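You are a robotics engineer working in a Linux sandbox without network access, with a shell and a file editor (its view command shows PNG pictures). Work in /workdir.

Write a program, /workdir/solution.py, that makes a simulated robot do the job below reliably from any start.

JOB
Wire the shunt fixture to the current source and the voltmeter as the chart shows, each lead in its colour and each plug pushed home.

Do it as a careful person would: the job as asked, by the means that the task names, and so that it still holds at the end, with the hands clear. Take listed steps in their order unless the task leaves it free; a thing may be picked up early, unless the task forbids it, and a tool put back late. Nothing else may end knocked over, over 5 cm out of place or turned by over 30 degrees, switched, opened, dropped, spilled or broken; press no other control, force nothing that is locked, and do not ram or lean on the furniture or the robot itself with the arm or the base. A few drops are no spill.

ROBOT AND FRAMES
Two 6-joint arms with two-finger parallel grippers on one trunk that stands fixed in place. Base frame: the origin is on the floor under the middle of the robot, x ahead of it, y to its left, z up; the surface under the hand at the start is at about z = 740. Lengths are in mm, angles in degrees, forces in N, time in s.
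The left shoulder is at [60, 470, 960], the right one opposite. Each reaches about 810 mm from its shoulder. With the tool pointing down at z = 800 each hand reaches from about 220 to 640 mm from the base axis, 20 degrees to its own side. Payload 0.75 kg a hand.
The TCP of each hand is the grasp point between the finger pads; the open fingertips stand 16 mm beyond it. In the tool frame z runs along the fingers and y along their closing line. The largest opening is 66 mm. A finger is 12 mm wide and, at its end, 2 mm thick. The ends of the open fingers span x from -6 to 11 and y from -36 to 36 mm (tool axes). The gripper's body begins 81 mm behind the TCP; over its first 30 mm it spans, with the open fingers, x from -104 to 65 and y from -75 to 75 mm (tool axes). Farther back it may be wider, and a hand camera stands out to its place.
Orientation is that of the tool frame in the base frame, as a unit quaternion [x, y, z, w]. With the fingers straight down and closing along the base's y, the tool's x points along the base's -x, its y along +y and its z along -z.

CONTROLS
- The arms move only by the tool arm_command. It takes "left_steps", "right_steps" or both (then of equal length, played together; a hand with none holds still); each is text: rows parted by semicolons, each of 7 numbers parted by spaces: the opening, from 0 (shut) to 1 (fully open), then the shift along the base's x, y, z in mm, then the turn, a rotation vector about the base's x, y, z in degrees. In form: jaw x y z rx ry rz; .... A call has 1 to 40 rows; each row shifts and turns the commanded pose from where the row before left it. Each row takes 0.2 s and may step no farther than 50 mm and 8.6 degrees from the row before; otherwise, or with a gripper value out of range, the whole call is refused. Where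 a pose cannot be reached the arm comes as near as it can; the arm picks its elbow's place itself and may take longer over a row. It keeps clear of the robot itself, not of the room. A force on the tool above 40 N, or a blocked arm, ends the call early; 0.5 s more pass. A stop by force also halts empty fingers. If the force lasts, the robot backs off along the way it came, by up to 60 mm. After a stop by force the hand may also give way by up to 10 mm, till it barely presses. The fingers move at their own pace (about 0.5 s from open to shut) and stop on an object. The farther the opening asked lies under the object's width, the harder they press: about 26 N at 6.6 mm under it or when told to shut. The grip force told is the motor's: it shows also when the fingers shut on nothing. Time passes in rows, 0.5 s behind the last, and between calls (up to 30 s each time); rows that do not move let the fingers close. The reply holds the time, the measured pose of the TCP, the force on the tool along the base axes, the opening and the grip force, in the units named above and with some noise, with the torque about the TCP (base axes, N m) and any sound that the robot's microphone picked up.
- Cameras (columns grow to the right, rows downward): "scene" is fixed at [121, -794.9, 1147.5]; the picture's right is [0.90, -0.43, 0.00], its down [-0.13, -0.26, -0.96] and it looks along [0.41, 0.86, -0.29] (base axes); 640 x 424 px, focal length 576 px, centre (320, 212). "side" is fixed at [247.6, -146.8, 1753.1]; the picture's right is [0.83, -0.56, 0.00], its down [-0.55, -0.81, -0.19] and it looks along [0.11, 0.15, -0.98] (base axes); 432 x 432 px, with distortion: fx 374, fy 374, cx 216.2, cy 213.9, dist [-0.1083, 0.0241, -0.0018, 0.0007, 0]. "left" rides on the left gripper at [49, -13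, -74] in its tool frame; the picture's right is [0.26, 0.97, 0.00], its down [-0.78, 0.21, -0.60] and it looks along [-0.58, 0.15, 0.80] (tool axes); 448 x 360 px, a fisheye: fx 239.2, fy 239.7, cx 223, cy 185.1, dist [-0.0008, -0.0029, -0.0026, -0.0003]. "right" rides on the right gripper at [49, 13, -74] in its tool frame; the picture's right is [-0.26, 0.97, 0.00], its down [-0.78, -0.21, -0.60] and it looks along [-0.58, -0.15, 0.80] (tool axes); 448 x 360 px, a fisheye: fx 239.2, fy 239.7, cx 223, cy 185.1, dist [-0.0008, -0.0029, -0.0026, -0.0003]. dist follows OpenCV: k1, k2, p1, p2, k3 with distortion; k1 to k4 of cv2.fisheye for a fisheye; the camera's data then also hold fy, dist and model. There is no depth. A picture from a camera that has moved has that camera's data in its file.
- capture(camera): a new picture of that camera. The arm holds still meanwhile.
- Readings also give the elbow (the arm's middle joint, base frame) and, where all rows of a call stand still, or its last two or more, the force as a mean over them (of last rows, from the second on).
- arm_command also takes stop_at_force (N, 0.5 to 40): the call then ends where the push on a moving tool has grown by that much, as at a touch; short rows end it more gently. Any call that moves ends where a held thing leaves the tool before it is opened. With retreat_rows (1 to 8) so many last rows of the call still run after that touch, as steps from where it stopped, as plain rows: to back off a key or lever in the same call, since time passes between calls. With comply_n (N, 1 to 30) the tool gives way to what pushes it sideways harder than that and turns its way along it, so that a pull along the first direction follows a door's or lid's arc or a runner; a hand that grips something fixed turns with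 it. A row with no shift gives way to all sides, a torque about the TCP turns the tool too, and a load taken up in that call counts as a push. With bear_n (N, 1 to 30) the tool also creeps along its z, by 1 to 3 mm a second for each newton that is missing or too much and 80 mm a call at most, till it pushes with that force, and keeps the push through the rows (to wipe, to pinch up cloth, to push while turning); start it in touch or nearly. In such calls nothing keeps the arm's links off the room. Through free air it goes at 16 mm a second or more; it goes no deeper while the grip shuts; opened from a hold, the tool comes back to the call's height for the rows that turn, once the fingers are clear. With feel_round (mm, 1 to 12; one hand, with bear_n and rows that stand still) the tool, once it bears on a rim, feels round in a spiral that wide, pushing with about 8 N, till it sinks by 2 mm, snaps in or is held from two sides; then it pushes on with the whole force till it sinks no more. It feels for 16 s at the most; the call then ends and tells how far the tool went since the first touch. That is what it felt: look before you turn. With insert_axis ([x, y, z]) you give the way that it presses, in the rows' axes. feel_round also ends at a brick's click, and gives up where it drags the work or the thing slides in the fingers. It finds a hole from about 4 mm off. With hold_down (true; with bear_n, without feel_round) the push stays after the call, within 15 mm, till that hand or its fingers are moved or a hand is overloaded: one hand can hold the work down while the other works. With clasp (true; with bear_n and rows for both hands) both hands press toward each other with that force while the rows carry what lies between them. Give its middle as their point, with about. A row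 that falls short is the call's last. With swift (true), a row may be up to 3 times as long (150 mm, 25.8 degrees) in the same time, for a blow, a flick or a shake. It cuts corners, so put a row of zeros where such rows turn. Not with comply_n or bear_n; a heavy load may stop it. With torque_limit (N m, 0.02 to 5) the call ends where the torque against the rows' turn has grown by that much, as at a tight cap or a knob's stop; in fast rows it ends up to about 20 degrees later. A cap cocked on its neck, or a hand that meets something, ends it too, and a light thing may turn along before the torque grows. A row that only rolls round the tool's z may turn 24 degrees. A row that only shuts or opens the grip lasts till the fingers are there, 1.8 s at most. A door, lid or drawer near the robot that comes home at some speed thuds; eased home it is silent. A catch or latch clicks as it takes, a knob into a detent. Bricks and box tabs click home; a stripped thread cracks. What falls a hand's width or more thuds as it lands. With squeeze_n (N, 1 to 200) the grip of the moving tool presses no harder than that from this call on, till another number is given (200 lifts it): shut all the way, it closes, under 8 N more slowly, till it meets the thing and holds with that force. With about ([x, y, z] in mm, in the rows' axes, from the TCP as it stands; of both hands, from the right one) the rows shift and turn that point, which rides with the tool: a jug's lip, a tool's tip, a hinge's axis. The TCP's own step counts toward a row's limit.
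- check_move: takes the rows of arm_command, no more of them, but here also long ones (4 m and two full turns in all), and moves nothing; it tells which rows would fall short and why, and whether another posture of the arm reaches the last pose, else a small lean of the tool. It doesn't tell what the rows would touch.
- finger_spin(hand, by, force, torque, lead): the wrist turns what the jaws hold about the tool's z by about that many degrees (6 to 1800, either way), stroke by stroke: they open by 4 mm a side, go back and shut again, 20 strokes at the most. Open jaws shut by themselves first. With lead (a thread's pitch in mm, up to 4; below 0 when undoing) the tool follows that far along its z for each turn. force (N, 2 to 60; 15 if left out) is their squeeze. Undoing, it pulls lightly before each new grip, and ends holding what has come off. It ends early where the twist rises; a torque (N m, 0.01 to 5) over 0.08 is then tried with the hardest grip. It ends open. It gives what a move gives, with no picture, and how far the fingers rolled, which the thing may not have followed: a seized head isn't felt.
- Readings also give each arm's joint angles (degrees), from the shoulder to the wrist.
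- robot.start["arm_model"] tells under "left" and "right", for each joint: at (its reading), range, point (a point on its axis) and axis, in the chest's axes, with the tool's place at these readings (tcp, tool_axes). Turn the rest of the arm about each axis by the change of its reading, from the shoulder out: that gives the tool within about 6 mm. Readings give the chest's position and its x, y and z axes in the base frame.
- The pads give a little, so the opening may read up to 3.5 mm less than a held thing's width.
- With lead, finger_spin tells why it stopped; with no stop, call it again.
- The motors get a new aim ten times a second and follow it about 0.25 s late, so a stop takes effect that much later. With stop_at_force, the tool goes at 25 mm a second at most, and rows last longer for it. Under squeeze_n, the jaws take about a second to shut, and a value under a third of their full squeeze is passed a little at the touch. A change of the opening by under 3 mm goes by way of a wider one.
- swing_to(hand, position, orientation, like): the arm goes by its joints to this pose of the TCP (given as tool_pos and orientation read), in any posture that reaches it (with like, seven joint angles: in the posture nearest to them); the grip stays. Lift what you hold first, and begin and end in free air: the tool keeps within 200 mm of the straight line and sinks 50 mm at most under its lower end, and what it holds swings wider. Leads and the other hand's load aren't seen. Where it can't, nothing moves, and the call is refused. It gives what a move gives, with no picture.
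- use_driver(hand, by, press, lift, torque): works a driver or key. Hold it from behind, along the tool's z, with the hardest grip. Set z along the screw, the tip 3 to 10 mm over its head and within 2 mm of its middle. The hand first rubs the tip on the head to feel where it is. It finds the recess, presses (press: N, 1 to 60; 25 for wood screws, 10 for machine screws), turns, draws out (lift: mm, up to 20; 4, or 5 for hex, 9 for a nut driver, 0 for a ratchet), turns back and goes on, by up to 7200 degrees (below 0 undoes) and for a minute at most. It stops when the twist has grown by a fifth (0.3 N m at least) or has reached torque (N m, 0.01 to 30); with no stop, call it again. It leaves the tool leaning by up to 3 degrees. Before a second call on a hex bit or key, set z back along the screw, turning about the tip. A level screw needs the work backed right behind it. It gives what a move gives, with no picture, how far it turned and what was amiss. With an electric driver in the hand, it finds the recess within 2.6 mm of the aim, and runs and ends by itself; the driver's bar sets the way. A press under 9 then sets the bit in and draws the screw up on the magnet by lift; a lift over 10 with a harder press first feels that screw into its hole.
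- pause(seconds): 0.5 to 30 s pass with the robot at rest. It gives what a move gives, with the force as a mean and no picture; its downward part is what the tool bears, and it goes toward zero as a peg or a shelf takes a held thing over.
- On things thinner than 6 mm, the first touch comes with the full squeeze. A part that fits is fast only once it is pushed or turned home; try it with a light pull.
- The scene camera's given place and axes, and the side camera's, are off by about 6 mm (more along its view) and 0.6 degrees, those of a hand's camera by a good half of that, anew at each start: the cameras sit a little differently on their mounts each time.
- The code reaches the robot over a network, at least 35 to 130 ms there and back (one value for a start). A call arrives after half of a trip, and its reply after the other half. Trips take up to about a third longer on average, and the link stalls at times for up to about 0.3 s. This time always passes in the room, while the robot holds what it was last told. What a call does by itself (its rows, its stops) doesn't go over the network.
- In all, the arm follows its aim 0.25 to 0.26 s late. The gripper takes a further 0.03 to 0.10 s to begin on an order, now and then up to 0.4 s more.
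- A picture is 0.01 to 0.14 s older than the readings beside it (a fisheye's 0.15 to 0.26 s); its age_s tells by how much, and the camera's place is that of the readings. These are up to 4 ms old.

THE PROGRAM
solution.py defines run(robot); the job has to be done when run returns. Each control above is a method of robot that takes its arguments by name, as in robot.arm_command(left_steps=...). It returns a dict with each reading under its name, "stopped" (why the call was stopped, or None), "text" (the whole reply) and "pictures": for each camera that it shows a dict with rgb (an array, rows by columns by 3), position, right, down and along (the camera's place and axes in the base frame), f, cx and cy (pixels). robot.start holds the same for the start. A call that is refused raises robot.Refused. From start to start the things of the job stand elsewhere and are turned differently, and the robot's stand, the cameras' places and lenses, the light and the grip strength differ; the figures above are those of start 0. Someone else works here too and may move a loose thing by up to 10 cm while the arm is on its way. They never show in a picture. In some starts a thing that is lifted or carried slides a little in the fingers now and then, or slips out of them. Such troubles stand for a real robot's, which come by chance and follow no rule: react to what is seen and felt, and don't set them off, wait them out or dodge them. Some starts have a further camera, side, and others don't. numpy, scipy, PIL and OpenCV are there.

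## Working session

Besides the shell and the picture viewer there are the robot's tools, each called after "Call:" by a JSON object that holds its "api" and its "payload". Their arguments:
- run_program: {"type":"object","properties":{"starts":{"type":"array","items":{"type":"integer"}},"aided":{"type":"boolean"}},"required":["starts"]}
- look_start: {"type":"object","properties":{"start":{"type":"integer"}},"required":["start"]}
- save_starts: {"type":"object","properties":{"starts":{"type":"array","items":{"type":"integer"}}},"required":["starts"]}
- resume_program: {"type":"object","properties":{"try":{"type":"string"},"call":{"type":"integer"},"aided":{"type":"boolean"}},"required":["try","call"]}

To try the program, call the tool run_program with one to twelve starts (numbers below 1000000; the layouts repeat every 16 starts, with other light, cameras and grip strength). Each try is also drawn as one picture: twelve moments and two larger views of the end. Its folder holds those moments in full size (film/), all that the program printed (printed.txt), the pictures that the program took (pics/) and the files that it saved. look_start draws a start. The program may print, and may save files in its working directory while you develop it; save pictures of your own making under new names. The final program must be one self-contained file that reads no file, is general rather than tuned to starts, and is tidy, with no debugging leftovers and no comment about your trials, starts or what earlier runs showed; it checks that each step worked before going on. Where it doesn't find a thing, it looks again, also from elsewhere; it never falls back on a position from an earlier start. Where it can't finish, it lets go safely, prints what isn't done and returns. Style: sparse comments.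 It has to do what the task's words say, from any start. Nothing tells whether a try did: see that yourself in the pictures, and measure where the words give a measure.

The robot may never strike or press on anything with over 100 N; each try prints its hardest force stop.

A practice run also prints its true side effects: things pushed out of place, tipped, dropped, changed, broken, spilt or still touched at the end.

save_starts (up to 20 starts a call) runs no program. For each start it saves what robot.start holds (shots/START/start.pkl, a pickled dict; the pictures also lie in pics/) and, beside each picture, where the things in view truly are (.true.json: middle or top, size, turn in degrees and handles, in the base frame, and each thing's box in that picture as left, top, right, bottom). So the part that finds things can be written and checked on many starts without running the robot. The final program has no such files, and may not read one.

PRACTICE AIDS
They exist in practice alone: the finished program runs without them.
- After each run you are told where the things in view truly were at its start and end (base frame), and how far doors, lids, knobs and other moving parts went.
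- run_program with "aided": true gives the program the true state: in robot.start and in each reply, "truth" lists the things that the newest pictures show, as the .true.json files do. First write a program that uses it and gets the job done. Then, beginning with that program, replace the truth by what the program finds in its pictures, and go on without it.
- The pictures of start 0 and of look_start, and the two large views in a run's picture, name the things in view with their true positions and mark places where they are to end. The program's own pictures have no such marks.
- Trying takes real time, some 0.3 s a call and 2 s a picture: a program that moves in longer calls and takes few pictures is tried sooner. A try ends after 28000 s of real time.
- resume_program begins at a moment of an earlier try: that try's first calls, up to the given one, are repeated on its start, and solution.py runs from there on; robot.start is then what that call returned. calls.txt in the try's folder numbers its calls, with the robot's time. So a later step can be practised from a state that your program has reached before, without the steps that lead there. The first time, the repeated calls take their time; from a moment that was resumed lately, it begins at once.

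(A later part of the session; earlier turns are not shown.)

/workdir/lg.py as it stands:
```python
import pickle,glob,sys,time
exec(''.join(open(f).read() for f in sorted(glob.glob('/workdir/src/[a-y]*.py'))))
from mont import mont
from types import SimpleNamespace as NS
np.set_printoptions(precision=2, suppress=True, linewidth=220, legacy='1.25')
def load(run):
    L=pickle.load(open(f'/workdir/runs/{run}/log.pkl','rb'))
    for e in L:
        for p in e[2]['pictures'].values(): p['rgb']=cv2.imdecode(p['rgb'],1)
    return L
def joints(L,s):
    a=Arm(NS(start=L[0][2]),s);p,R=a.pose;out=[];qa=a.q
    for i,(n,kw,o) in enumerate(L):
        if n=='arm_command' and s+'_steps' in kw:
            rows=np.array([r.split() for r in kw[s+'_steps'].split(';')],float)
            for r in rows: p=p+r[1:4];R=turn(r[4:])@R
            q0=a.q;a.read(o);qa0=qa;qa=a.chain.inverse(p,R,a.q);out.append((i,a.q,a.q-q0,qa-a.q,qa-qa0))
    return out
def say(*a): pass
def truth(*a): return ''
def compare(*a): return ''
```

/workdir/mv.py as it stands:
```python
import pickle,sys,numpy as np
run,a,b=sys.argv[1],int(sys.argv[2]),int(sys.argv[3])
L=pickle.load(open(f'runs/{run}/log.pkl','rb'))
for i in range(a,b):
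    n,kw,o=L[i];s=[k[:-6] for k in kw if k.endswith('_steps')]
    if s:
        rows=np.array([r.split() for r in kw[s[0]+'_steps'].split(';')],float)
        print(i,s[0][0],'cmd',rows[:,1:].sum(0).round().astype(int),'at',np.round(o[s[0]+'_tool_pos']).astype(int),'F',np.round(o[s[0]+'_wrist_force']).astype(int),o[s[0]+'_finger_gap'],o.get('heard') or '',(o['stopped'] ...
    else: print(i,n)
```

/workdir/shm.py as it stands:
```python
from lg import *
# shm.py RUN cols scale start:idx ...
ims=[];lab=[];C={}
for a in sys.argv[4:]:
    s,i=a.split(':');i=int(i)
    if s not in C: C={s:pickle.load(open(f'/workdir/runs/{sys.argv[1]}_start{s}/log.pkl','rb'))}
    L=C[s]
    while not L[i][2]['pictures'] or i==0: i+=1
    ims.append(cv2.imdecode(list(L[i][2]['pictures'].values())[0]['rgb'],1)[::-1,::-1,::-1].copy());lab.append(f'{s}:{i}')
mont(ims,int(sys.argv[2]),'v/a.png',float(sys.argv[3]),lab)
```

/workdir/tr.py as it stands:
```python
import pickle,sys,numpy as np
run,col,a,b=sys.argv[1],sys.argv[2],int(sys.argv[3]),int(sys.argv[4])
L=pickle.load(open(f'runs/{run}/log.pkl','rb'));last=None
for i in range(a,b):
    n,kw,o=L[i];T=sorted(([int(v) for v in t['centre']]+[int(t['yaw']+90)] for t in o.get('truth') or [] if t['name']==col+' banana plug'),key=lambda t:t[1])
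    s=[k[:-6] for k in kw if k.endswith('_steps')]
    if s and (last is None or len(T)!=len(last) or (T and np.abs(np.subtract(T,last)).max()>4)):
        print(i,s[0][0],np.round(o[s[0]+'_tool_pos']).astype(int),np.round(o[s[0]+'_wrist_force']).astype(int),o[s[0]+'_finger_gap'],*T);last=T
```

```bash
cd /workdir && cat src/a_base.py src/b_panel.py
```

```text
"""Wire the shunt fixture to the current source and the voltmeter.

Units are mm, degrees and N. All seeing is done with the two hand cameras.
"""
import collections
import contextlib
import copy
import functools
import itertools
import operator

import cv2
import numpy as np
from scipy.ndimage import map_coordinates
from scipy.optimize import least_squares
from scipy.spatial.transform import Rotation

CHART = {'red': ('PLUS', 'A'), 'blue': ('C', 'COM'), 'yellow': ('B', 'VOLTS'), 'black': ('MINUS', 'D')}
COLOUR = {name: colour for colour, names in CHART.items() for name in names}
MATE = {name: other for names in CHART.values() for name, other in (names, names[::-1])}
TABLE, OPEN = 740., 66.
UP = np.array([0., 0., 1.])
first, second = operator.itemgetter(0), operator.itemgetter(1)

# A plug along its axis, from the middle of its body: half length, radius, neck, pin and cable.
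BODY, RADIUS = 15.3, 5.93
NECK, NECK_RADII = 25.5, (4.35, 2.85)
TIP, PIN_RADIUS, CABLE_RADIUS = 30.2, 1.9, 1.9
SEATED, CABLE_LENGTH = 16.3, 355.


def unit(v):
    return v / np.linalg.norm(v, axis=-1, keepdims=True)


def turn(vector):
    return Rotation.from_rotvec(vector, degrees=True).as_matrix()


def turn_of(matrix):
    return Rotation.from_matrix(matrix).as_rotvec(degrees=True)


def heading(yaw, pitch=0.):
    y, p = np.radians(yaw), np.radians(pitch)
    return np.stack([np.cos(y) * np.cos(p), np.sin(y) * np.cos(p), np.sin(p) + 0 * y], -1)


def bearing(v):
    return np.degrees(np.arctan2(v[1], v[0]))


def tool_axes(pitch=0., yaw=0., roll=0.):
    """Fingers down, leaning forward by pitch and to the left by roll."""
    return Rotation.from_euler('ZXY', [yaw, roll, -pitch], degrees=True).as_matrix() @ np.diag([-1., 1., -1.])


def lattice(*axes):
    return np.stack(np.meshgrid(*axes, indexing='ij'), -1).reshape(-1, len(axes))


def blur(image, sigma):
    return cv2.GaussianBlur(image, (0, 0), sigma)


def sample(image, pixels):
    return map_coordinates(image, [pixels[..., 1], pixels[..., 0]], order=1, mode='nearest')


def grow(mask, pixels):
    return cv2.dilate(mask.astype(np.uint8), np.ones((2 * pixels + 1,) * 2, np.uint8)) > 0


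class Camera:
    """A fisheye picture and the pose (p, R) it was taken from; clear marks the pixels of use."""

    def __init__(self, picture):
        self.rgb = np.asarray(picture['rgb'], np.float32) / 255
        self.p = np.array(picture['position'], float)
        self.R = Rotation.from_matrix(np.array([picture[k] for k in ('right', 'down', 'along')]).T).as_matrix()
        self.focal = np.array([picture['f'], picture['fy']])
        self.centre = np.array([picture['cx'], picture['cy']])
        self.dist = picture['dist']
        v, u = np.indices(self.rgb.shape[:2])
        self.clear = np.hypot(u - picture['cx'], v - picture['cy']) < 1.015 * picture['f']

    def at(self, p, R):
        other = copy.copy(self)
        other.p, other.R = p, R
        return other

    def nudged(self, x):
        return self.at(self.p + x[:3], turn(x[3:]) @ self.R)

    def project(self, points):
        v = (np.asarray(points, float) - self.p) @ self.R
        r = np.hypot(v[..., 0], v[..., 1]) + 1e-9
        angle = np.arctan2(r, v[..., 2])
        angle = angle * np.polyval([*self.dist[3::-1], 1], angle ** 2)
        return v[..., :2] * (angle / r)[..., None] * self.focal + self.centre

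    def unwarp(self, points):
        """The colours at a grid of points in space, and where they are to be seen."""
        uv = self.project(points).astype(np.float32)
        seen = cv2.remap(self.clear.astype(np.float32), uv, None, cv2.INTER_LINEAR) > .99
        return cv2.remap(self.rgb, uv, None, cv2.INTER_LINEAR), seen

    def silhouette(self, solids):
        """Mask of convex solids, each given by points."""
        mask = np.zeros(self.clear.shape, np.uint8)
        for points in solids:
            uv = np.clip(self.project(points).reshape(-1, 2), -2000, 2000)
            cv2.fillConvexPoly(mask, cv2.convexHull(uv.round().astype(np.int32)), 1)
        return mask > 0

    def without(self, solids, margin=2):
        other = copy.copy(self)
        other.clear = self.clear & ~grow(self.silhouette(solids), margin)
        return other


# Sections of a finger: distance from its end, front x, back x, and y beyond half the gap
# (inner front, inner back, outer).
FINGER = np.array([[0, -1.2, 8.4, 0, 0, 2.4], [25, -10.3, 13.5, 2.5, 2.5, 12.9], [44, -17, 17.3, 4.4, 5.9, 21],
                   [50.5, -18.7, 16.5, 4.8, 7.3, 30], [58, -21, 24, 5.4, 6.1, 31], [69, -23.7, 26, 6.3, 11, 29],
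                   [76, -22.3, 18, 6, 12, 30], [110, -47, 18, -27, 6, 33]])
FINGER_END = 16.


def finger_solids(gap, side):
    corners = np.stack([np.c_[FINGER[:, i], side * (gap / 2 + FINGER[:, j]), FINGER_END - FINGER[:, 0]]
                        for i, j in ((1, 3), (2, 4), (2, 5), (1, 5))], 1)
    rings = np.concatenate([corners, (corners + np.roll(corners, 1, 1)) / 2], 1)
    return [np.vstack(pair) for pair in zip(rings, rings[1:])]


def fit_mount(camera, gap):
    """Correct a camera's pose in the tool frame by the outline of the open fingers; also tell the fit's quality."""
    points, normals = [], []
    for side in (-1, 1):
        front, back, end = np.linspace(3, 58, 14), np.linspace(3, 46, 14), np.linspace(.3, 6.9, 6)
        for edge, outward in (
                (np.c_[-1.2 - .364 * front, side * (gap / 2 + .1 * front), FINGER_END - front], [-1, 0, 0]),
                (np.c_[8.4 + .203 * back, side * (gap / 2 + 2.4 + .419 * back), FINGER_END - back], [1, side, 0]),
                (np.c_[end, np.full(6, side * (gap / 2 + .1)), np.full(6, FINGER_END)], [0, 0, 1])):
            uv = camera.project(edge)
            normal = unit(np.gradient(uv, axis=0))[:, ::-1] * [1, -1]
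            points.append(edge)
            normals.append(normal * np.sign(((camera.project(edge + np.multiply(outward, .3)) - uv) * normal).sum()))
    points, normals = np.vstack(points), np.vstack(normals)
    grey = camera.rgb.mean(2)
    shifts = lattice(*[np.arange(-10, 10.1, .7)] * 2, np.arange(-21, 21.1, 1.5)) @ camera.R.T
    uv, soft = camera.project(points - shifts[:, None]), blur(np.sqrt(grey), 1.5)
    contrast = np.clip(sample(soft, uv + 2 * normals) - sample(soft, uv - 2 * normals), -.1, .2)
    x, grey = np.r_[shifts[contrast.mean(1).argmax()], 0, 0, 0], blur(grey, .8)
    for reach in (5, 3, 2):
        steps = np.arange(-reach, reach + .01, .1)
        uv = camera.nudged(x).project(points)[:, None] + steps[:, None] * normals[:, None]
        slope = sample(grey, uv + .8 * normals[:, None]) - sample(grey, uv - .8 * normals[:, None])
        found, weight = uv[np.arange(len(uv)), slope.argmax(1)], np.clip(slope.max(1) / .08, 0, 1)

        def misfit(x):
            return ((camera.nudged(x).project(points) - found) * normals).sum(1)

        x = least_squares(lambda x: np.r_[misfit(x) * weight, x * [.1, .1, .1, 1, 1, 1]], x,
                          loss='soft_l1', f_scale=.4).x
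    return camera.nudged(x), np.mean(weight * (np.abs(misfit(x)) < .6))


SOCKET_HEIGHT, BOX_HEIGHT, BOX_DEPTH = 36.1, 95., 110.
LETTER_WIDTH = {'I': .278, ' ': .278, 'M': .833, 'O': .778, **dict.fromkeys('FLT', .611),
                **dict.fromkeys('EPSVX', .667)}
SIDE_BEARING = {'I': (.06, .06), **dict.fromkeys('HMNU', (.06, .06)), **dict.fromkeys('COS', (.03, .03)),
                **dict.fromkeys('ATVX', (.01, .01))}


def local_contrast(rgb, mask, fine, coarse):
    weight = mask.astype(np.float32)[..., None]
    fine, coarse = (blur(rgb * weight, s) / (blur(weight, s)[..., None] + 1e-4) for s in (fine, coarse))
    return (fine - coarse) / (coarse + .04) * weight


class Box:
    """An instrument: the design of its front and where it stands.

    The box's own frame lies on the table under the middle of the front, x into the box and y to the left.
    """

    def __init__(self, title, width, paint, ink, rings, meter):
        self.title, self.width, self.meter = title, width, meter
        self.sockets = {name: 38. * ((len(rings) - 1) / 2 - i) for i, name in enumerate(rings)}
        self.origin, self.yaw = None, 0.
        self.design = self.draw(paint, ink, rings)

    def draw(self, paint, ink, rings):
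        image = np.full((int(BOX_HEIGHT * 10), int(self.width * 10), 3), paint, np.float32)

        def pixel(y, z):
            return int(round((self.width / 2 - y) * 10)), int(round((BOX_HEIGHT - z) * 10))

        def write(text, y, z, size, room):
            advance = np.array([LETTER_WIDTH.get(letter, .722) - .074 * text.startswith('LT', i)
                                for i, letter in enumerate(text)])
            size = min(size, room / advance.sum())
            for letter, left in zip(text, y + size * (advance.sum() / 2 - np.cumsum(advance) + advance)):
                if letter == ' ':
                    continue
                glyph = np.zeros((300, 300), np.uint8)
                u, v, w, h = cv2.boundingRect(cv2.putText(glyph, letter, (30, 240), cv2.FONT_HERSHEY_SIMPLEX, 8, 1, 42))
                before, after = SIDE_BEARING.get(letter, (.06, .04))
                u0, v0 = pixel(left - before * size, z + .367 * size)
                u1, v1 = pixel(left - (LETTER_WIDTH.get(letter, .722) - after) * size, z - .367 * size)
                image[v0:v1, u0:u1][cv2.resize(glyph[v:v + h, u:u + w], (u1 - u0, v1 - v0)) > 0] = ink

        write(self.title, 0, 86.4, 11.4, 110.4)
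        for y, z in itertools.product((5.75 - self.width / 2, self.width / 2 - 5.75), (8.9, 89.2)):
            cv2.circle(image, pixel(y, z), 20, (135, 142, 158), -1)
        for name, y in self.sockets.items():
            write(name, y + .15, 51.45, 10.77, 31.3)
            rim = ink if self.meter else rings[name]
            for radius, colour in ((87, rim), (82, rings[name]), (32, (115, 118, 128)), (21, (30, 30, 32))):
                cv2.circle(image, pixel(y, SOCKET_HEIGHT), radius, colour, -1)
        if self.meter:
            for left, right, bottom, top, colour in ((53.9, -21.7, 60, 78.5, (105, 115, 125)),
                                                     (53.3, -21.1, 60.6, 77.9, (30, 32, 36)),
                                                     (-29.8, -40.7, 63.7, 74.6, (115, 128, 150)),
                                                     (-44.6, -55.5, 63.7, 74.6, (160, 112, 48))):
                cv2.rectangle(image, pixel(left, top), pixel(right, bottom), colour, -1)
        return image / 255

    @property
    def axes(self):
        return turn([0, 0, self.yaw])

    def socket(self, name):
        return self.origin + self.axes @ [0, self.sockets[name], SOCKET_HEIGHT]

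    def solid(self):
        corners = lattice([0, BOX_DEPTH], np.linspace(-.5, .5, 7) * self.width, [0, BOX_HEIGHT])
        return self.origin + corners @ self.axes.T

    def holds(self, points, margin):
        """Whether any point lies in the box, or in the blocks on top of the shunt."""
        x, y, z = ((points - self.origin) @ self.axes).T
        top = BOX_HEIGHT + np.where((x > 12) & (np.abs(y) < 58) & (not self.meter), 15, 0)
        return np.any((x > -margin) & (x < BOX_DEPTH) & (np.abs(y) < self.width / 2 + margin) & (z < top + margin))

    def front(self, step, side=0, over=0):
        """A grid of points over the front, wider by side and taller by over, in the box's frame."""
        y = self.width / 2 + side - step * (np.arange(round((self.width + 2 * side) / step)) + .5)
        z = BOX_HEIGHT + over - step * (np.arange(round((BOX_HEIGHT + 2 * over) / step)) + .5)
        return np.stack(np.broadcast_arrays(0., y, z[:, None]), -1)

    def template(self, step):
        points = self.front(step)
        y, z = points[..., 1], points[..., 2]
        matt = (np.abs(y) < self.width / 2 - 2.8) & (z > 6) & (z < BOX_HEIGHT - 2.8)
        if self.meter:
            matt &= ~((np.abs(y - 16) < 35) & (np.abs(z - 69.2) < 6.3))
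        return points, cv2.resize(self.design, y.shape[::-1], interpolation=cv2.INTER_AREA), matt

    def relative(self, camera):
        return camera.at(self.axes.T @ (camera.p - self.origin), self.axes.T @ camera.R)

    def place(self, camera, relative):
        """Stand the box where a camera that has this pose in the box's frame sees it."""
        self.yaw = turn_of(camera.R @ relative.R.T)[2]
        middle = camera.p + camera.R @ relative.R.T @ (UP * SOCKET_HEIGHT - relative.p)
        self.origin = np.r_[middle[:2], TABLE]

    def search(self, camera, yaws, rolls):
        """Look for the front anywhere ahead; give the camera's pose in the box's frame and the match."""
        step, side, over = 2., 120, 36
        _, design, matt = self.template(step)
        design = local_contrast(design, matt, .8, 3.5).mean(2)
        points, matt = self.front(step, side, over), matt.astype(np.float32)
        best, found = 0, None

        def correlate(image, kernel):
            return cv2.matchTemplate(image, kernel, cv2.TM_CCORR)

        for distance, yaw, roll in itertools.product(np.geomspace(80, 340, 31), yaws, rolls):
            trial = camera.at(np.array([-distance, 0, camera.p[2] - TABLE]), turn([0, 0, -yaw]) @ turn([roll, 0, 0]) @ camera.R)
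            rgb, seen = trial.unwarp(points)
            image = local_contrast(rgb, seen, .6, 3.5).mean(2)
            covered = np.maximum(correlate(seen.astype(np.float32), design ** 2), 0) / (design ** 2).sum()
            energy = np.maximum(correlate(image ** 2, matt), 0) + .1
            score = correlate(image, design) / np.sqrt(energy * (covered + .2)) * (covered > .45)
            if score.max() > best:
                row, column = np.unravel_index(score.argmax(), score.shape)
                best, found = score.max(), trial.nudged(np.array([0, column * step - side, row * step - over, 0, 0, 0]))
        return self.align(found, 15, 6) if found else (camera, 0.)

    def align(self, camera, shift, tilt, slide=0., blurs=(2.5, 1.4, .7)):
        """Refine a camera's pose in the box's frame and tell the match.

        The camera's own pose is known to about shift and tilt; the box may have slid on the table by about slide.
        """
        slides = slide * np.vstack([np.eye(6)[:2], np.r_[np.radians(np.cross(UP, camera.p)), UP] / 2])
        prior = np.linalg.inv(np.diag(np.repeat([shift, tilt], 3) ** 2.) + slides.T @ slides)
        x, match = np.zeros(6), 0.
        for fine in blurs:
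            step = max(fine * .6, .5)
            points, design, matt = self.template(step)
            scales = fine / step, (2 + 2 * fine) / step
            design = blur(design, .0022 * np.linalg.norm(camera.p - UP * 50) / step)
            for _ in range(5):
                now = camera.nudged(x)
                rgb, seen = now.unwarp(points)
                seen &= matt
                inner = ~grow(~seen, 1)
                if inner.sum() * step ** 2 < 300:
                    return camera, 0.
                image, model = (local_contrast(a, seen, *scales) for a in (rgb, design))
                gain = (image * model)[inner].sum() / (model ** 2)[inner].sum()
                if gain < .1:
                    return camera, 0.
                down, across = (g[inner] for g in np.gradient((image / gain + model) / 2, step, axis=(0, 1)))
                ray = (points[inner] - now.p)[:, None]
                slope = np.stack([(across * ray[..., 1] + down * ray[..., 2]) / ray[..., 0], -across, -down], -1)
                jacobian = np.concatenate([slope, np.radians(np.cross(ray, slope))], -1).reshape(-1, 6)
                error = (image / gain - model)[inner]
                noise = .7 * model[inner].std()
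                trust = 1 / (1 + blur(((image / gain - model) ** 2).mean(2), 1)[inner] / noise ** 2)
                weighted = jacobian.T * np.repeat(trust, 3) * step ** 2 / (noise ** 2 * 12 * fine)
                change = np.linalg.solve(weighted @ jacobian + prior, weighted @ error.ravel() - prior @ x)
                x = np.r_[x[:3] + change[:3], turn_of(turn(change[3:]) @ turn(x[3:]))]
                a, b = (v[inner] * trust[:, None] ** .5 for v in (image, model))
                match = (a * b).sum() / np.sqrt((a * a).sum() * (b * b).sum())
                if np.abs(change).max() < .05 * fine:
                    break
        return camera.nudged(x), match


def instruments():
    red, black, light = (160, 55, 58), (54, 56, 58), (178, 190, 202)
    return [Box('CURRENT SOURCE', 135, (62, 70, 86), light, {'EARTH': (55, 130, 85), 'MINUS': black, 'PLUS': red}, True),
            Box('SHUNT FIXTURE', 155, (184, 191, 192), (35, 36, 40), dict.fromkeys('ABCD', (156, 168, 188)), False),
            Box('BENCH VOLTMETER', 135, (50, 95, 104), light, {'VOLTS': red, 'COM': black, 'AMPS': red}, True)]
```

```bash
cd /workdir && python3 shm.py 016 3 1 26:135 26:452 26:491 26:575 26:624 26:665; grep -E 'sight|calibrated|mount' runs/016_start26/out.txt | cut -c1-260 | awk '$1<160 || $1>425 && $1<500'
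```

```text
5 mount left [ 1.74 -3.42 -9.61] [-0.05 -0.39  0.07] 0.9720966
9 mount right [ 0.71  4.39 -0.7 ] [-0.3   0.17  0.31] 1.0
19 sighting CURRENT SOURCE 0.93012184 [-15.24  -5.87  -0.49]
21 sighting CURRENT SOURCE 0.9308254 [0.57 0.11 0.94]
23 sighting SHUNT FIXTURE 0.9678446 [-6.6  -6.17 -0.7 ]
26 sighting SHUNT FIXTURE 0.96608144 [-0.63  1.48  0.02]
30 sighting BENCH VOLTMETER 0.93989193 [-3.77 -1.15 -2.22]
33 sighting BENCH VOLTMETER 0.93986 [-0.48  0.61 -0.99]
35 sighting SHUNT FIXTURE 0.9681251 [0.23 1.42 0.87]
38 sighting SHUNT FIXTURE 0.9631498 [ 0.07 -1.03  0.77]
38 calibrated [0.48 1.37 0.47 0.58 0.58 0.49 0.51 0.77 0.78 0.68 0.82] [array([ 0.76, -0.16,  0.22, -3.54, -0.21, -0.13]), array([-0.04, -0.47,  0.41,  3.28, -3.38, -0.53])] [(array([480.48, 157.25, 740.  ]), 2.265457416367585), (array([501.13,  -1.44, 740.  ]
41 sight BENCH VOLTMETER 0.9 0.9 [-0.5 -0.3  0. ] -0.1
43 sight SHUNT FIXTURE 0.93 0.93 [-0.11 -0.04  0.  ] -0.2
47 sight CURRENT SOURCE 0.9 0.9 [-0.48 -0.43  0.  ] 0.1
87 sight CURRENT SOURCE 0.95 0.95 [ 0.41 -1.16  0.  ] 0.7
104 sight CURRENT SOURCE 0.94 0.94 [ 0.8  -0.88  0.  ] 0.1
106 sight CURRENT SOURCE 0.9 0.9 [-0.34  1.69  0.  ] 0.1
109 sight SHUNT FIXTURE 0.94 0.94 [ 0.17 -0.36  0.  ] 0.2
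112 sight BENCH VOLTMETER 0.9 0.9 [0.37 0.45 0.  ] 0.5
149 sight CURRENT SOURCE 0.89 0.89 [-0.25 -0.12  0.  ] -0.4
151 sight SHUNT FIXTURE 0.95 0.95 [0.19 0.19 0.  ] -0.0
155 sight BENCH VOLTMETER 0.9 0.9 [-0.42 -0.6   0.  ] -0.1
465 sight BENCH VOLTMETER 0.9 0.9 [-0.15  0.91  0.  ] 0.1
467 sight SHUNT FIXTURE 0.91 0.91 [-0.77  0.3   0.  ] 0.3
471 sight CURRENT SOURCE 0.91 0.91 [0.64 0.48 0.  ] 0.1
```

View /workdir/v/a.png

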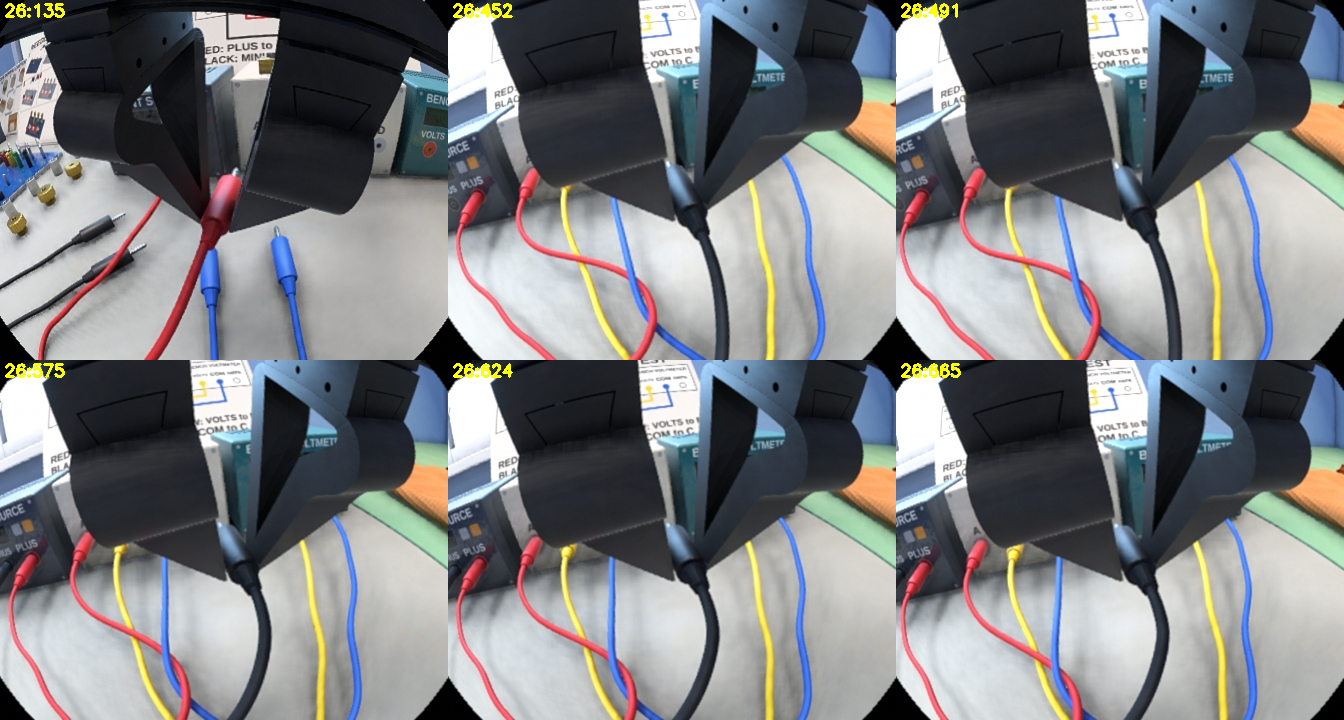

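```bash
cd /workdir && grep -E 'approach|SETBACK|=====|push|REDO|check|sight|carry|heard' runs/016_start8/out.txt | awk '$1>47 && $1<152 ' | cut -c1-190; echo; grep -E 'sight|carry|SNAG|approach|push|=====' runs/016_start25/out.txt | awk '$1>125 && $1<180 ' | cut -c1-190
```

```text
48 sight CURRENT SOURCE 0.91 0.91 [0.04 0.1  0.  ] 0.3
48 ===== COM [425.42  30.61 745.51 -20.04  -2.86] right right
64 carry [2, 2, 2]
76 carry [2, 2, 1, 0, 1, 1, 2, 1, 2, 2]
77 approach 85 roll 0.0 match 0.95 miss [-86.47   0.52  26.18] mouth [0.07 0.43 0.01] T [-115.1    1.9   25.9] yaw -1 tilt 90 box [547.0, -171.0]
79 approach 28 roll 0.0 match 0.95 miss [-30.85  -2.09  -5.44] mouth [0.26 0.34 0.26] T [-59.2  -1.   -5.1] yaw 0 tilt 90 box [547.0, -171.0]
81 approach 12 roll 0.0 match 0.93 miss [-12.09   0.61  -0.43] mouth [0.01 0.74 0.24] T [-41.    2.   -0.1] yaw 0 tilt 90 box [547.0, -171.0]
83 approach 4 roll 0.0 match 0.94 miss [-4.53 -0.77 -0.23] mouth [0.42 0.59 0.27] T [-33.1   0.6  -0.1] yaw 0 tilt 90 box [547.0, -171.0]
84 push 4 1 [ 1.75  1.18 -1.91] T [-27.    2.3  -2.1] yaw -1 tilt 91 box [547.0, -171.0] 
85 push 8 4.5 [ 2.91  1.23 -4.94] T [-26.    2.2  -4.1] yaw -2 tilt 96 box [547.0, -171.0] 
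86 REDO
90 carry [2, 2, 1]
91 approach 85 roll 0.0 match 0.95 miss [-86.02  -1.23  20.04] mouth [0.09 0.42 0.09] T [-114.2   -0.1   15.9] yaw -1 tilt 98 box [547.0, -171.0]
93 approach 28 roll 0.0 match 0.94 miss [-31.05  -0.71  -5.13] mouth [0.4  0.48 0.28] T [-59.1   1.   -5.1] yaw -1 tilt 90 box [547.0, -171.0]
95 approach 12 roll 0.0 match 0.92 miss [-12.91   0.21  -0.64] mouth [0.32 0.45 0.38] T [-41.1   1.   -1.1] yaw 0 tilt 91 box [547.0, -171.0]
97 approach 4 roll 0.0 match 0.92 miss [-3.4   0.52 -1.03] mouth [-0.02  0.44  0.53] T [-31.    1.5  -1.1] yaw 0 tilt 91 box [547.0, -171.0]
98 push 4 1 [ 3.42  0.45 -0.12] T [-25.1   0.2  -1.1] yaw 0 tilt 92 box [547.0, -171.0] 
99 push 8 4.5 [ 8.99  0.28 -0.37] T [-19.1   0.9  -1.1] yaw 0 tilt 92 box [547.0, -171.0] 
100 heard snap
100 push 12 7.5 [13.04  0.54 -0.3 ] T [-15.1   0.7  -1.1] yaw -1 tilt 92 box [547.0, -171.0] snap
106 sight BENCH VOLTMETER 0.96 0.96 [0.57 0.72 0.  ] 0.1
106 check COM [-1.31  0.34  0.01 -0.42  0.03] 0.86 T [-15.1   0.7  -1.1] yaw -1 tilt 92 box [547.0, -171.0]
108 sight BENCH VOLTMETER 0.91 0.91 [-0.97 -0.64  0.  ] -0.1
111 sight SHUNT FIXTURE 0.94 0.94 [-0.04  0.1   0.  ] -0.1
115 sight CURRENT SOURCE 0.91 0.91 [-0.14  0.04  0.  ] -0.1
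132 carry [0, 1, 1, 2]
136 carry [2, 3, 9]
144 sight BENCH VOLTMETER 0.91 0.91 [-0.06 -0.06  0.  ] 0.0
147 sight SHUNT FIXTURE 0.94 0.94 [-0.17 -0.07  0.  ] 0.2
151 sight CURRENT SOURCE 0.92 0.92 [ 0.36 -0.15  0.  ] -0.1
151 ===== C [310.25 -25.25 746.51  64.35  -1.67] right right

127 sight SHUNT FIXTURE 0.92 0.92 [-0.25  1.03  0.  ] 0.0
131 sight CURRENT SOURCE 0.9 0.9 [-1.39  0.28  0.  ] 0.0
131 ===== MINUS [324.63 131.99 746.89  62.23  -1.34] left left
145 carry [2, 2, 3]
152 carry [1, 2, 2, 1, 2]
153 approach 85 roll 0.0 match 0.92 miss [-85.61  -1.15  25.58] mouth [ 0.2  -0.    0.63] T [-114.     0.    24.9] yaw 0 tilt 91 box [553.0, 145.0]
155 approach 28 roll 0.0 match 0.94 miss [-29.74   2.67  -3.85] mouth [-0.12 -0.98  1.04] T [-58.    3.   -4.1] yaw 0 tilt 90 box [553.0, 145.0]
157 approach 12 roll 0.0 match 0.92 miss [-12.6    0.29  -1.06] mouth [-0.15 -1.14  1.11] T [-41.    1.   -1.1] yaw 0 tilt 91 box [553.0, 145.0]
159 approach 4 roll 0.0 match 0.92 miss [-3.43  0.26  0.03] mouth [-0.06 -1.29  1.3 ] T [-32.    0.   -1.1] yaw -1 tilt 91 box [553.0, 145.0]
160 push 4 1 [ 3.54  0.21 -0.31] T [-25.    0.   -0.1] yaw 0 tilt 90 box [553.0, 145.0] 
161 push 8 4.5 [ 8.66  0.02 -0.11] T [-20.    0.   -0.1] yaw 0 tilt 90 box [553.0, 145.0] 
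162 push 12 7.5 [11.   -0.29 -0.7 ] T [-18.    0.   -0.1] yaw 0 tilt 91 box [553.0, 145.0] 
163 push 14 9.5 [14.46 -0.11 -0.54] T [-14.    0.   -0.1] yaw 0 tilt 91 box [553.0, 145.0] snap
169 sight CURRENT SOURCE 0.95 0.95 [-0.03 -1.24  0.  ] 0.2
171 sight CURRENT SOURCE 0.9 0.9 [0.19 1.12 0.  ] 0.1
173 sight SHUNT FIXTURE 0.95 0.95 [0.25 0.28 0.  ] -0.2
177 sight BENCH VOLTMETER 0.89 0.89 [0.5  0.79 0.  ] -0.1
177 ===== COM [454.43  45.25 745.51  27.79  -4.62] left right
```

```bash
cd /workdir && grep -E 'SETBACK|=====|REDO|carry|SNAG|heard|grasp|cover|lay|spot|plan' runs/016_start20/out.txt | awk '$1>280 && $1<525 ' | cut -c1-170; python3 shm.py 016 3 1 20:287 20:292 20:308 20:345 20:362 20:448
```

```text
287 plan COM(rr 3.2) C(rr 3.1) D(lr 4.1) MINUS(ll 0.1)
287 ===== COM [349.58  70.25 745.61  52.96  -6.95] right right
292 grasp cost 0.54 back 4 roll 0.0 room 7.4 11.4 pitch 0 landing None
304 carry [2, 2, 2]
306 cover 0 
313 SNAG [2, 1, 1, 1, 2, 7, 17]
320 SETBACK the blue lead is caught on the way
320 spot [346.    36.   745.93  30.     0.  ] -0.15 [333.08  45.09 745.93  51.14   0.  ]
322 carry [1, 2]
325 lay [346.    36.   745.93  30.     0.  ] 0.0 [-1.4   6.21 10.1 ] 10.9
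341 plan COM(rr 3.7) C(rr 4.5) D(lr 3.9) MINUS(ll 0.1)
341 ===== COM [358.65  29.46 745.68  32.71  -1.12] right right
346 grasp cost 0.91 back 0 roll 0.0 room 7.4 7.4 pitch 0 landing 0
359 carry [2, 2, 4]
361 cover 0 
368 SNAG [2, 1, 2, 2, 5, 13, 28]
375 SETBACK the blue lead is caught on the way
375 spot [354.    12.   745.93  30.     0.  ] -0.02 [332.99  16.19 745.93  32.28   0.  ]
376 carry [1]
379 lay [354.    12.   745.93  30.     0.  ] 0.0 [1.44 1.06 3.25] 10.8
395 plan C(rr 6.0) COM(rr 5.3) D(lr 3.8) MINUS(ll 0.1)
395 ===== C [354.75  12.68 745.55  41.09  -1.01] right right
399 grasp cost 0.24 back 0 roll 0.0 room 11.4 7.4 pitch 0 landing 0
412 carry [4, 3, 4]
414 cover 0 
419 carry [2, 2, 1, 2, 3]
430 heard snap
444 plan COM(rr 13.9) D(lr 4.3) MINUS(ll 0.1)
444 ===== COM [459.29 -58.4  745.45  20.51  -4.25] right right
451 grasp cost 2.23 back 36 roll 0.0 room 4.7 7.4 pitch 0 landing None
464 carry [1, 4, 5, 8]
465 spot [338.   -54.   745.93  40.2    0.  ] -0.47 [409.64 -79.36 745.93  25.2    0.  ]
468 carry [7, 19, 31]
469 heard pop
471 lay [338.   -54.   745.93  40.2    0.  ] 0.0 [ 1.14 -0.06  1.02] 2.7
479 grasp cost 0.45 back 4 roll 0.0 room 11.4 11.4 pitch 0 landing 0
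491 carry [0, 2, 4]
493 cover 0 
500 carry [2, 3, 3, 2, 4, 4, 3]
510 heard snap
523 plan D(lr 3.4) MINUS(ll 0.1)
523 ===== D [433.7   81.23 745.52  -8.54  -4.2 ] left right
```

View /workdir/v/a.png

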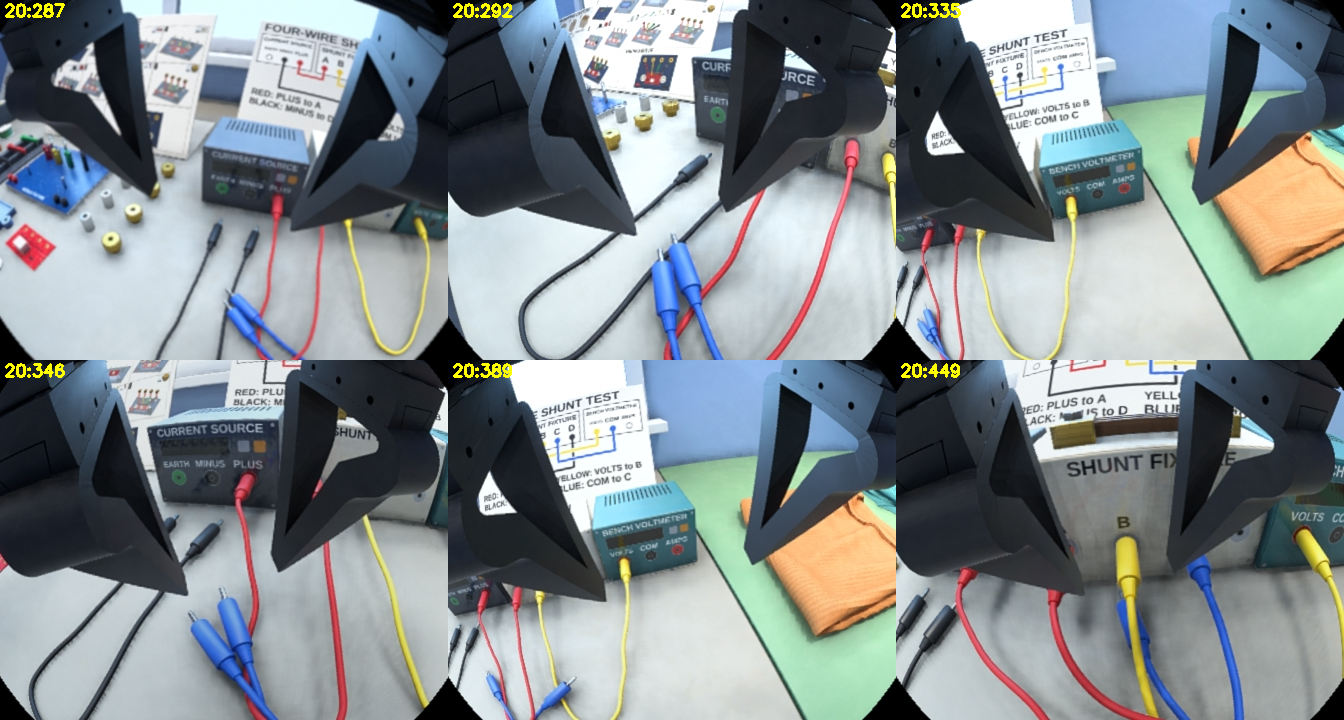

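```bash
cd /workdir && grep -E 'SETBACK|=====|REDO|sight|carry|heard|grasp|lay|FISH|push' runs/016_start8/out.txt | awk '$1>110 && $1<246 ' | cut -c1-150; echo; grep -E 'sight|carry|SNAG|grasp|lay|=====|heard' runs/016_start25/out.txt | awk '$1>176 && $1<258 ' | cut -c1-150; python3 tr.py 016_start8 blue 150 200 | head -30
```

```text
111 sight SHUNT FIXTURE 0.94 0.94 [-0.04  0.1   0.  ] -0.1
115 sight CURRENT SOURCE 0.91 0.91 [-0.14  0.04  0.  ] -0.1
115 FISH C right [330.65 -45.99 745.93  42.95   0.  ] 100
120 grasp cost 0.00 back 120 roll 0.0 room 7.4 7.4 pitch 0 landing None
132 carry [0, 1, 1, 2]
136 carry [2, 3, 9]
139 lay [330.    -6.   745.93  30.     0.  ] 0.0 [ 3.2  -2.11 33.93] 2.2
144 sight BENCH VOLTMETER 0.91 0.91 [-0.06 -0.06  0.  ] 0.0
147 sight SHUNT FIXTURE 0.94 0.94 [-0.17 -0.07  0.  ] 0.2
151 sight CURRENT SOURCE 0.92 0.92 [ 0.36 -0.15  0.  ] -0.1
151 ===== C [310.25 -25.25 746.51  64.35  -1.67] right right
155 grasp cost 0.03 back 4 roll 0.0 room 11.4 11.4 pitch 0 landing None
167 carry [2, 4, 3]
174 carry [2, 1, 2, 1, 2]
182 push 4 1 [2.48 0.28 0.09] T [-24.    0.   -1.1] yaw 1 tilt 92 box [553.0, -10.0] 
183 push 8 4.5 [ 7.19  0.38 -0.01] T [-20.    0.   -1.1] yaw 0 tilt 92 box [553.0, -10.0] 
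184 push 12 7.5 [ 9.09  0.66 -0.2 ] T [-18.    0.   -1.1] yaw 0 tilt 92 box [553.0, -10.0] 
185 heard snap
185 push 14 9.5 [13.43  0.74  0.21] T [-14.    0.   -1.1] yaw 0 tilt 92 box [553.0, -10.0] snap
191 sight SHUNT FIXTURE 0.96 0.96 [0.6  0.14 0.  ] 0.1
194 sight BENCH VOLTMETER 0.91 0.91 [-0.16  0.19  0.  ] -0.2
196 sight SHUNT FIXTURE 0.95 0.95 [-0.37 -0.18  0.  ] -0.2
201 sight CURRENT SOURCE 0.91 0.91 [-0.31 -0.2   0.  ] 0.1
201 ===== PLUS [405.4  -27.49 745.63   7.47  -2.41] left left
205 grasp cost 0.70 back 8 roll 0.0 room 11.4 11.4 pitch 0 landing 0
217 carry [1, 1, 1]
225 carry [2, 1, 4, 6, 2, 2]
233 push 4 1 [ 4.23  0.63 -0.21] T [-25.    0.   -0.1] yaw 0 tilt 89 box [553.0, 145.0] 
234 push 8 4.5 [ 9.35  0.66 -0.1 ] T [-20.    0.   -0.1] yaw 0 tilt 89 box [553.0, 145.0] 
235 push 12 7.5 [10.9   0.65 -0.48] T [-18.    0.   -0.1] yaw 0 tilt 89 box [553.0, 145.0] 
236 heard snap
236 push 14 9.5 [13.81  0.95 -0.62] T [-15.    0.   -0.1] yaw 0 tilt 89 box [553.0, 145.0] snap
241 sight CURRENT SOURCE 0.95 0.95 [0.27 0.84 0.  ] 0.1
243 sight CURRENT SOURCE 0.91 0.91 [-0.08 -0.84  0.  ] -0.2
245 sight SHUNT FIXTURE 0.94 0.94 [-0.34  0.99  0.  ] -0.8

177 sight BENCH VOLTMETER 0.89 0.89 [0.5  0.79 0.  ] -0.1
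177 ===== COM [454.43  45.25 745.51  27.79  -4.62] left right
181 grasp cost 0.00 back 4 roll -2.0 room 11.4 11.4 pitch 0 landing None
193 carry [3, 1, 2]
198 carry [2, 4, 2]
201 lay [410.    -6.   745.93   0.     0.  ] 0.0 [-1.07 -0.13  1.28] 11.1
212 grasp cost 0.00 back 4 roll 0.0 room 11.4 11.4 pitch 0 landing None
223 carry [2, 1, 2]
232 carry [1, 1, 1, 8, 1, 1, 1]
243 heard snap
249 sight BENCH VOLTMETER 0.95 0.95 [ 0.9  -1.09  0.  ] 0.2
251 sight BENCH VOLTMETER 0.89 0.89 [-0.82  0.93  0.  ] -0.0
253 sight SHUNT FIXTURE 0.93 0.93 [-0.14 -0.52  0.  ] 0.1
257 sight CURRENT SOURCE 0.89 0.89 [ 0.13 -9.83  0.  ] 6.7
257 ===== C [404.68  66.41 745.62  55.09  -3.11] right right
150 l [322 139 922] [-4  8 -1] 66.0 [477, -174, 776, 2] [311, -23, 747, 64]
162 r [318 -34 762] [-4 -8 12] 23.1 [477, -174, 776, 2] [317, -17, 747, 62]
166 r [311 -46 772] [ 5  8 -6] 11.1 [477, -174, 776, 2] [308, -29, 756, 62]
167 r [299 -70 768] [ 5  8 -5] 11.1 [477, -174, 776, 2] [297, -52, 753, 62]
168 r [299 -69 816] [-1 -1 -6] 11.1 [477, -174, 776, 2] [298, -52, 800, 62]
170 r [313 -66 810] [-4 -7  1] 11.1 [477, -174, 776, 2] [315, -48, 796, 50]
171 r [331 -59 813] [-4 -8  2] 11.1 [477, -174, 776, 2] [335, -41, 801, 38]
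172 r [346 -54 813] [-4 -8  1] 11.1 [477, -174, 776, 2] [352, -38, 802, 26]
173 r [360 -48 810] [-4 -9  2] 11.1 [477, -174, 776, 2] [369, -33, 801, 14]
174 r [378 -42 811] [ -5 -10   1] 11.1 [477, -174, 776, 2] [387, -29, 802, 2]
176 r [430 -42 782] [-6 -9  2] 11.1 [477, -174, 776, 2] [440, -30, 772, 0]
178 r [450 -41 784] [-4 -7  2] 11.1 [477, -174, 776, 2] [460, -29, 775, 1]
180 r [458 -42 783] [-7 -9  2] 11.1 [477, -174, 776, 2] [468, -30, 774, 1]
182 r [464 -41 784] [-12 -12   4] 11.1 [477, -174, 776, 2] [474, -29, 775, 1]
184 r [471 -40 784] [-20 -14   6] 11.1 [477, -174, 776, 2] [480, -29, 775, 0]
```

```bash
cd /workdir && python3 mv.py 016_start8 214 227; python3 tr.py 016_start8 red 214 227; python3 shm.py 016 3 1 8:196 8:205 8:219 8:226 8:243 8:245; python3 mv.py 016_start25 222 234;  python3 tr.py 016_start25 blue 222 234
```

```text
214 l cmd [0 0 0 0 0 0] at [392 -37 760] F [ 2 -2  1] 10.9  
215 l cmd [ 2 -5 19 -1 -1  0] at [392 -37 761] F [ 2 -5 -6] 10.9  
216 l cmd [-25  -1   0   0   0  -1] at [369 -39 766] F [  8 -17  -5] 10.9  
217 l cmd [-21  -2   0   0   0   0] at [349 -41 766] F [  7 -16  -6] 10.9  
218 l cmd [ 1 -2 54  0  0  0] at [350 -44 817] F [ 3 -6 -5] 10.9  
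219 capture
220 l cmd [ 5 28 -5  1  0 -1] at [353 -18 817] F [  7 -16  -5] 10.9  
221 l cmd [ 3 22 -1  1  0 -1] at [357   3 818] F [  5 -12  -4] 10.9  
222 l cmd [ 2 25 -2  0  0 -1] at [359  23 821] F [  9 -16  -5] 10.7  
223 l cmd [ 3 29 -5  1  0 -1] at [364  50 822] F [ 12 -20  -6] 11.2  
224 l cmd [ 0 26 -5  1  0 -2] at [361  82 810] F [ 6 -9 -5] 11.2  
225 l cmd [ 7 17  6 -2 -1  0] at [369  99 818] F [  6 -10  -4] 11.2  
226 capture
214 l [392 -37 760] [ 2 -2  1] 10.9 [416, -77, 746, 6] [408, -29, 746, 5]
216 l [369 -39 766] [  8 -17  -5] 10.9 [415, -77, 746, 5] [385, -31, 752, 5]
217 l [349 -41 766] [  7 -16  -6] 10.9 [406, -77, 746, 4] [365, -32, 753, 5]
218 l [350 -44 817] [ 3 -6 -5] 10.9 [406, -78, 746, 4] [365, -35, 803, 5]
220 l [353 -18 817] [  7 -16  -5] 10.9 [406, -78, 746, 5] [369, -10, 804, 4]
221 l [357   3 818] [  5 -12  -4] 10.9 [405, -78, 746, 4] [372, 11, 805, 3]
222 l [359  23 821] [  9 -16  -5] 10.7 [405, -77, 746, -3] [375, 31, 808, 2]
223 l [364  50 822] [ 12 -20  -6] 11.2 [405, -76, 746, -13] [381, 58, 809, 2]
224 l [361  82 810] [ 6 -9 -5] 11.2 [373, -10, 746, 143] [376, 90, 798, 0]
225 l [369  99 818] [  6 -10  -4] 11.2 [371, -8, 746, 137] [384, 107, 805, 0]
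222 r cmd [-23   2   1   0   0   0] at [385   5 765] F [ 6 12 -5] 10.8  
223 r cmd [-21  -1   2   0   0   0] at [365   3 769] F [ 6 12 -5] 10.8  
224 r cmd [ 1  3 52  0  0  0] at [366   6 818] F [ 2  3 -5] 10.8  
225 capture
226 r cmd [  2 -28  -5  -1   0   0] at [365 -17 819] F [ 6 12 -4] 10.8  
227 r cmd [  2 -22  -1   0   0   0] at [368 -40 819] F [ 5 11 -4] 10.8  
228 r cmd [  0 -22  -1   0   0   0] at [370 -62 820] F [ 8 12 -5] 10.8  
229 r cmd [ -1 -23  -2  -1   0   0] at [372 -78 825] F [13 18 -7] 10.7  
230 r cmd [ -3 -30  -7  -2   1   0] at [ 365 -114  814] F [ 5  7 -5] 10.8  
231 r cmd [  5 -17   4   2  -1  -1] at [ 369 -133  818] F [ 5  7 -4] 10.8  
232 r cmd [  2 -21   0   0  -1   1] at [ 371 -152  819] F [ 5  7 -4] 10.8  
233 capture
222 r [385   5 765] [ 6 12 -5] 10.8 [397, -7, 750, 0] [424, 76, 746, 12]
223 r [365   3 769] [ 6 12 -5] 10.8 [377, -9, 754, 0] [418, 74, 746, 4]
224 r [366   6 818] [ 2  3 -5] 10.8 [377, -6, 804, 0] [418, 75, 746, 3]
226 r [365 -17 819] [ 6 12 -4] 10.8 [377, -29, 804, 0] [418, 75, 746, 3]
227 r [368 -40 819] [ 5 11 -4] 10.8 [380, -52, 805, 0] [417, 74, 746, 9]
228 r [370 -62 820] [ 8 12 -5] 10.8 [382, -74, 805, 0] [416, 73, 746, 15]
229 r [372 -78 825] [13 18 -7] 10.7 [385, -89, 810, 0] [416, 73, 746, 19]
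230 r [ 365 -114  814] [ 5  7 -5] 10.8 [377, -125, 801, 2] [414, 70, 746, 32]
231 r [ 369 -133  818] [ 5  7 -4] 10.8 [381, -144, 804, 1] [411, 68, 746, 35]
232 r [ 371 -152  819] [ 5  7 -4] 10.8 [383, -163, 805, 1] [411, 68, 746, 35]
```

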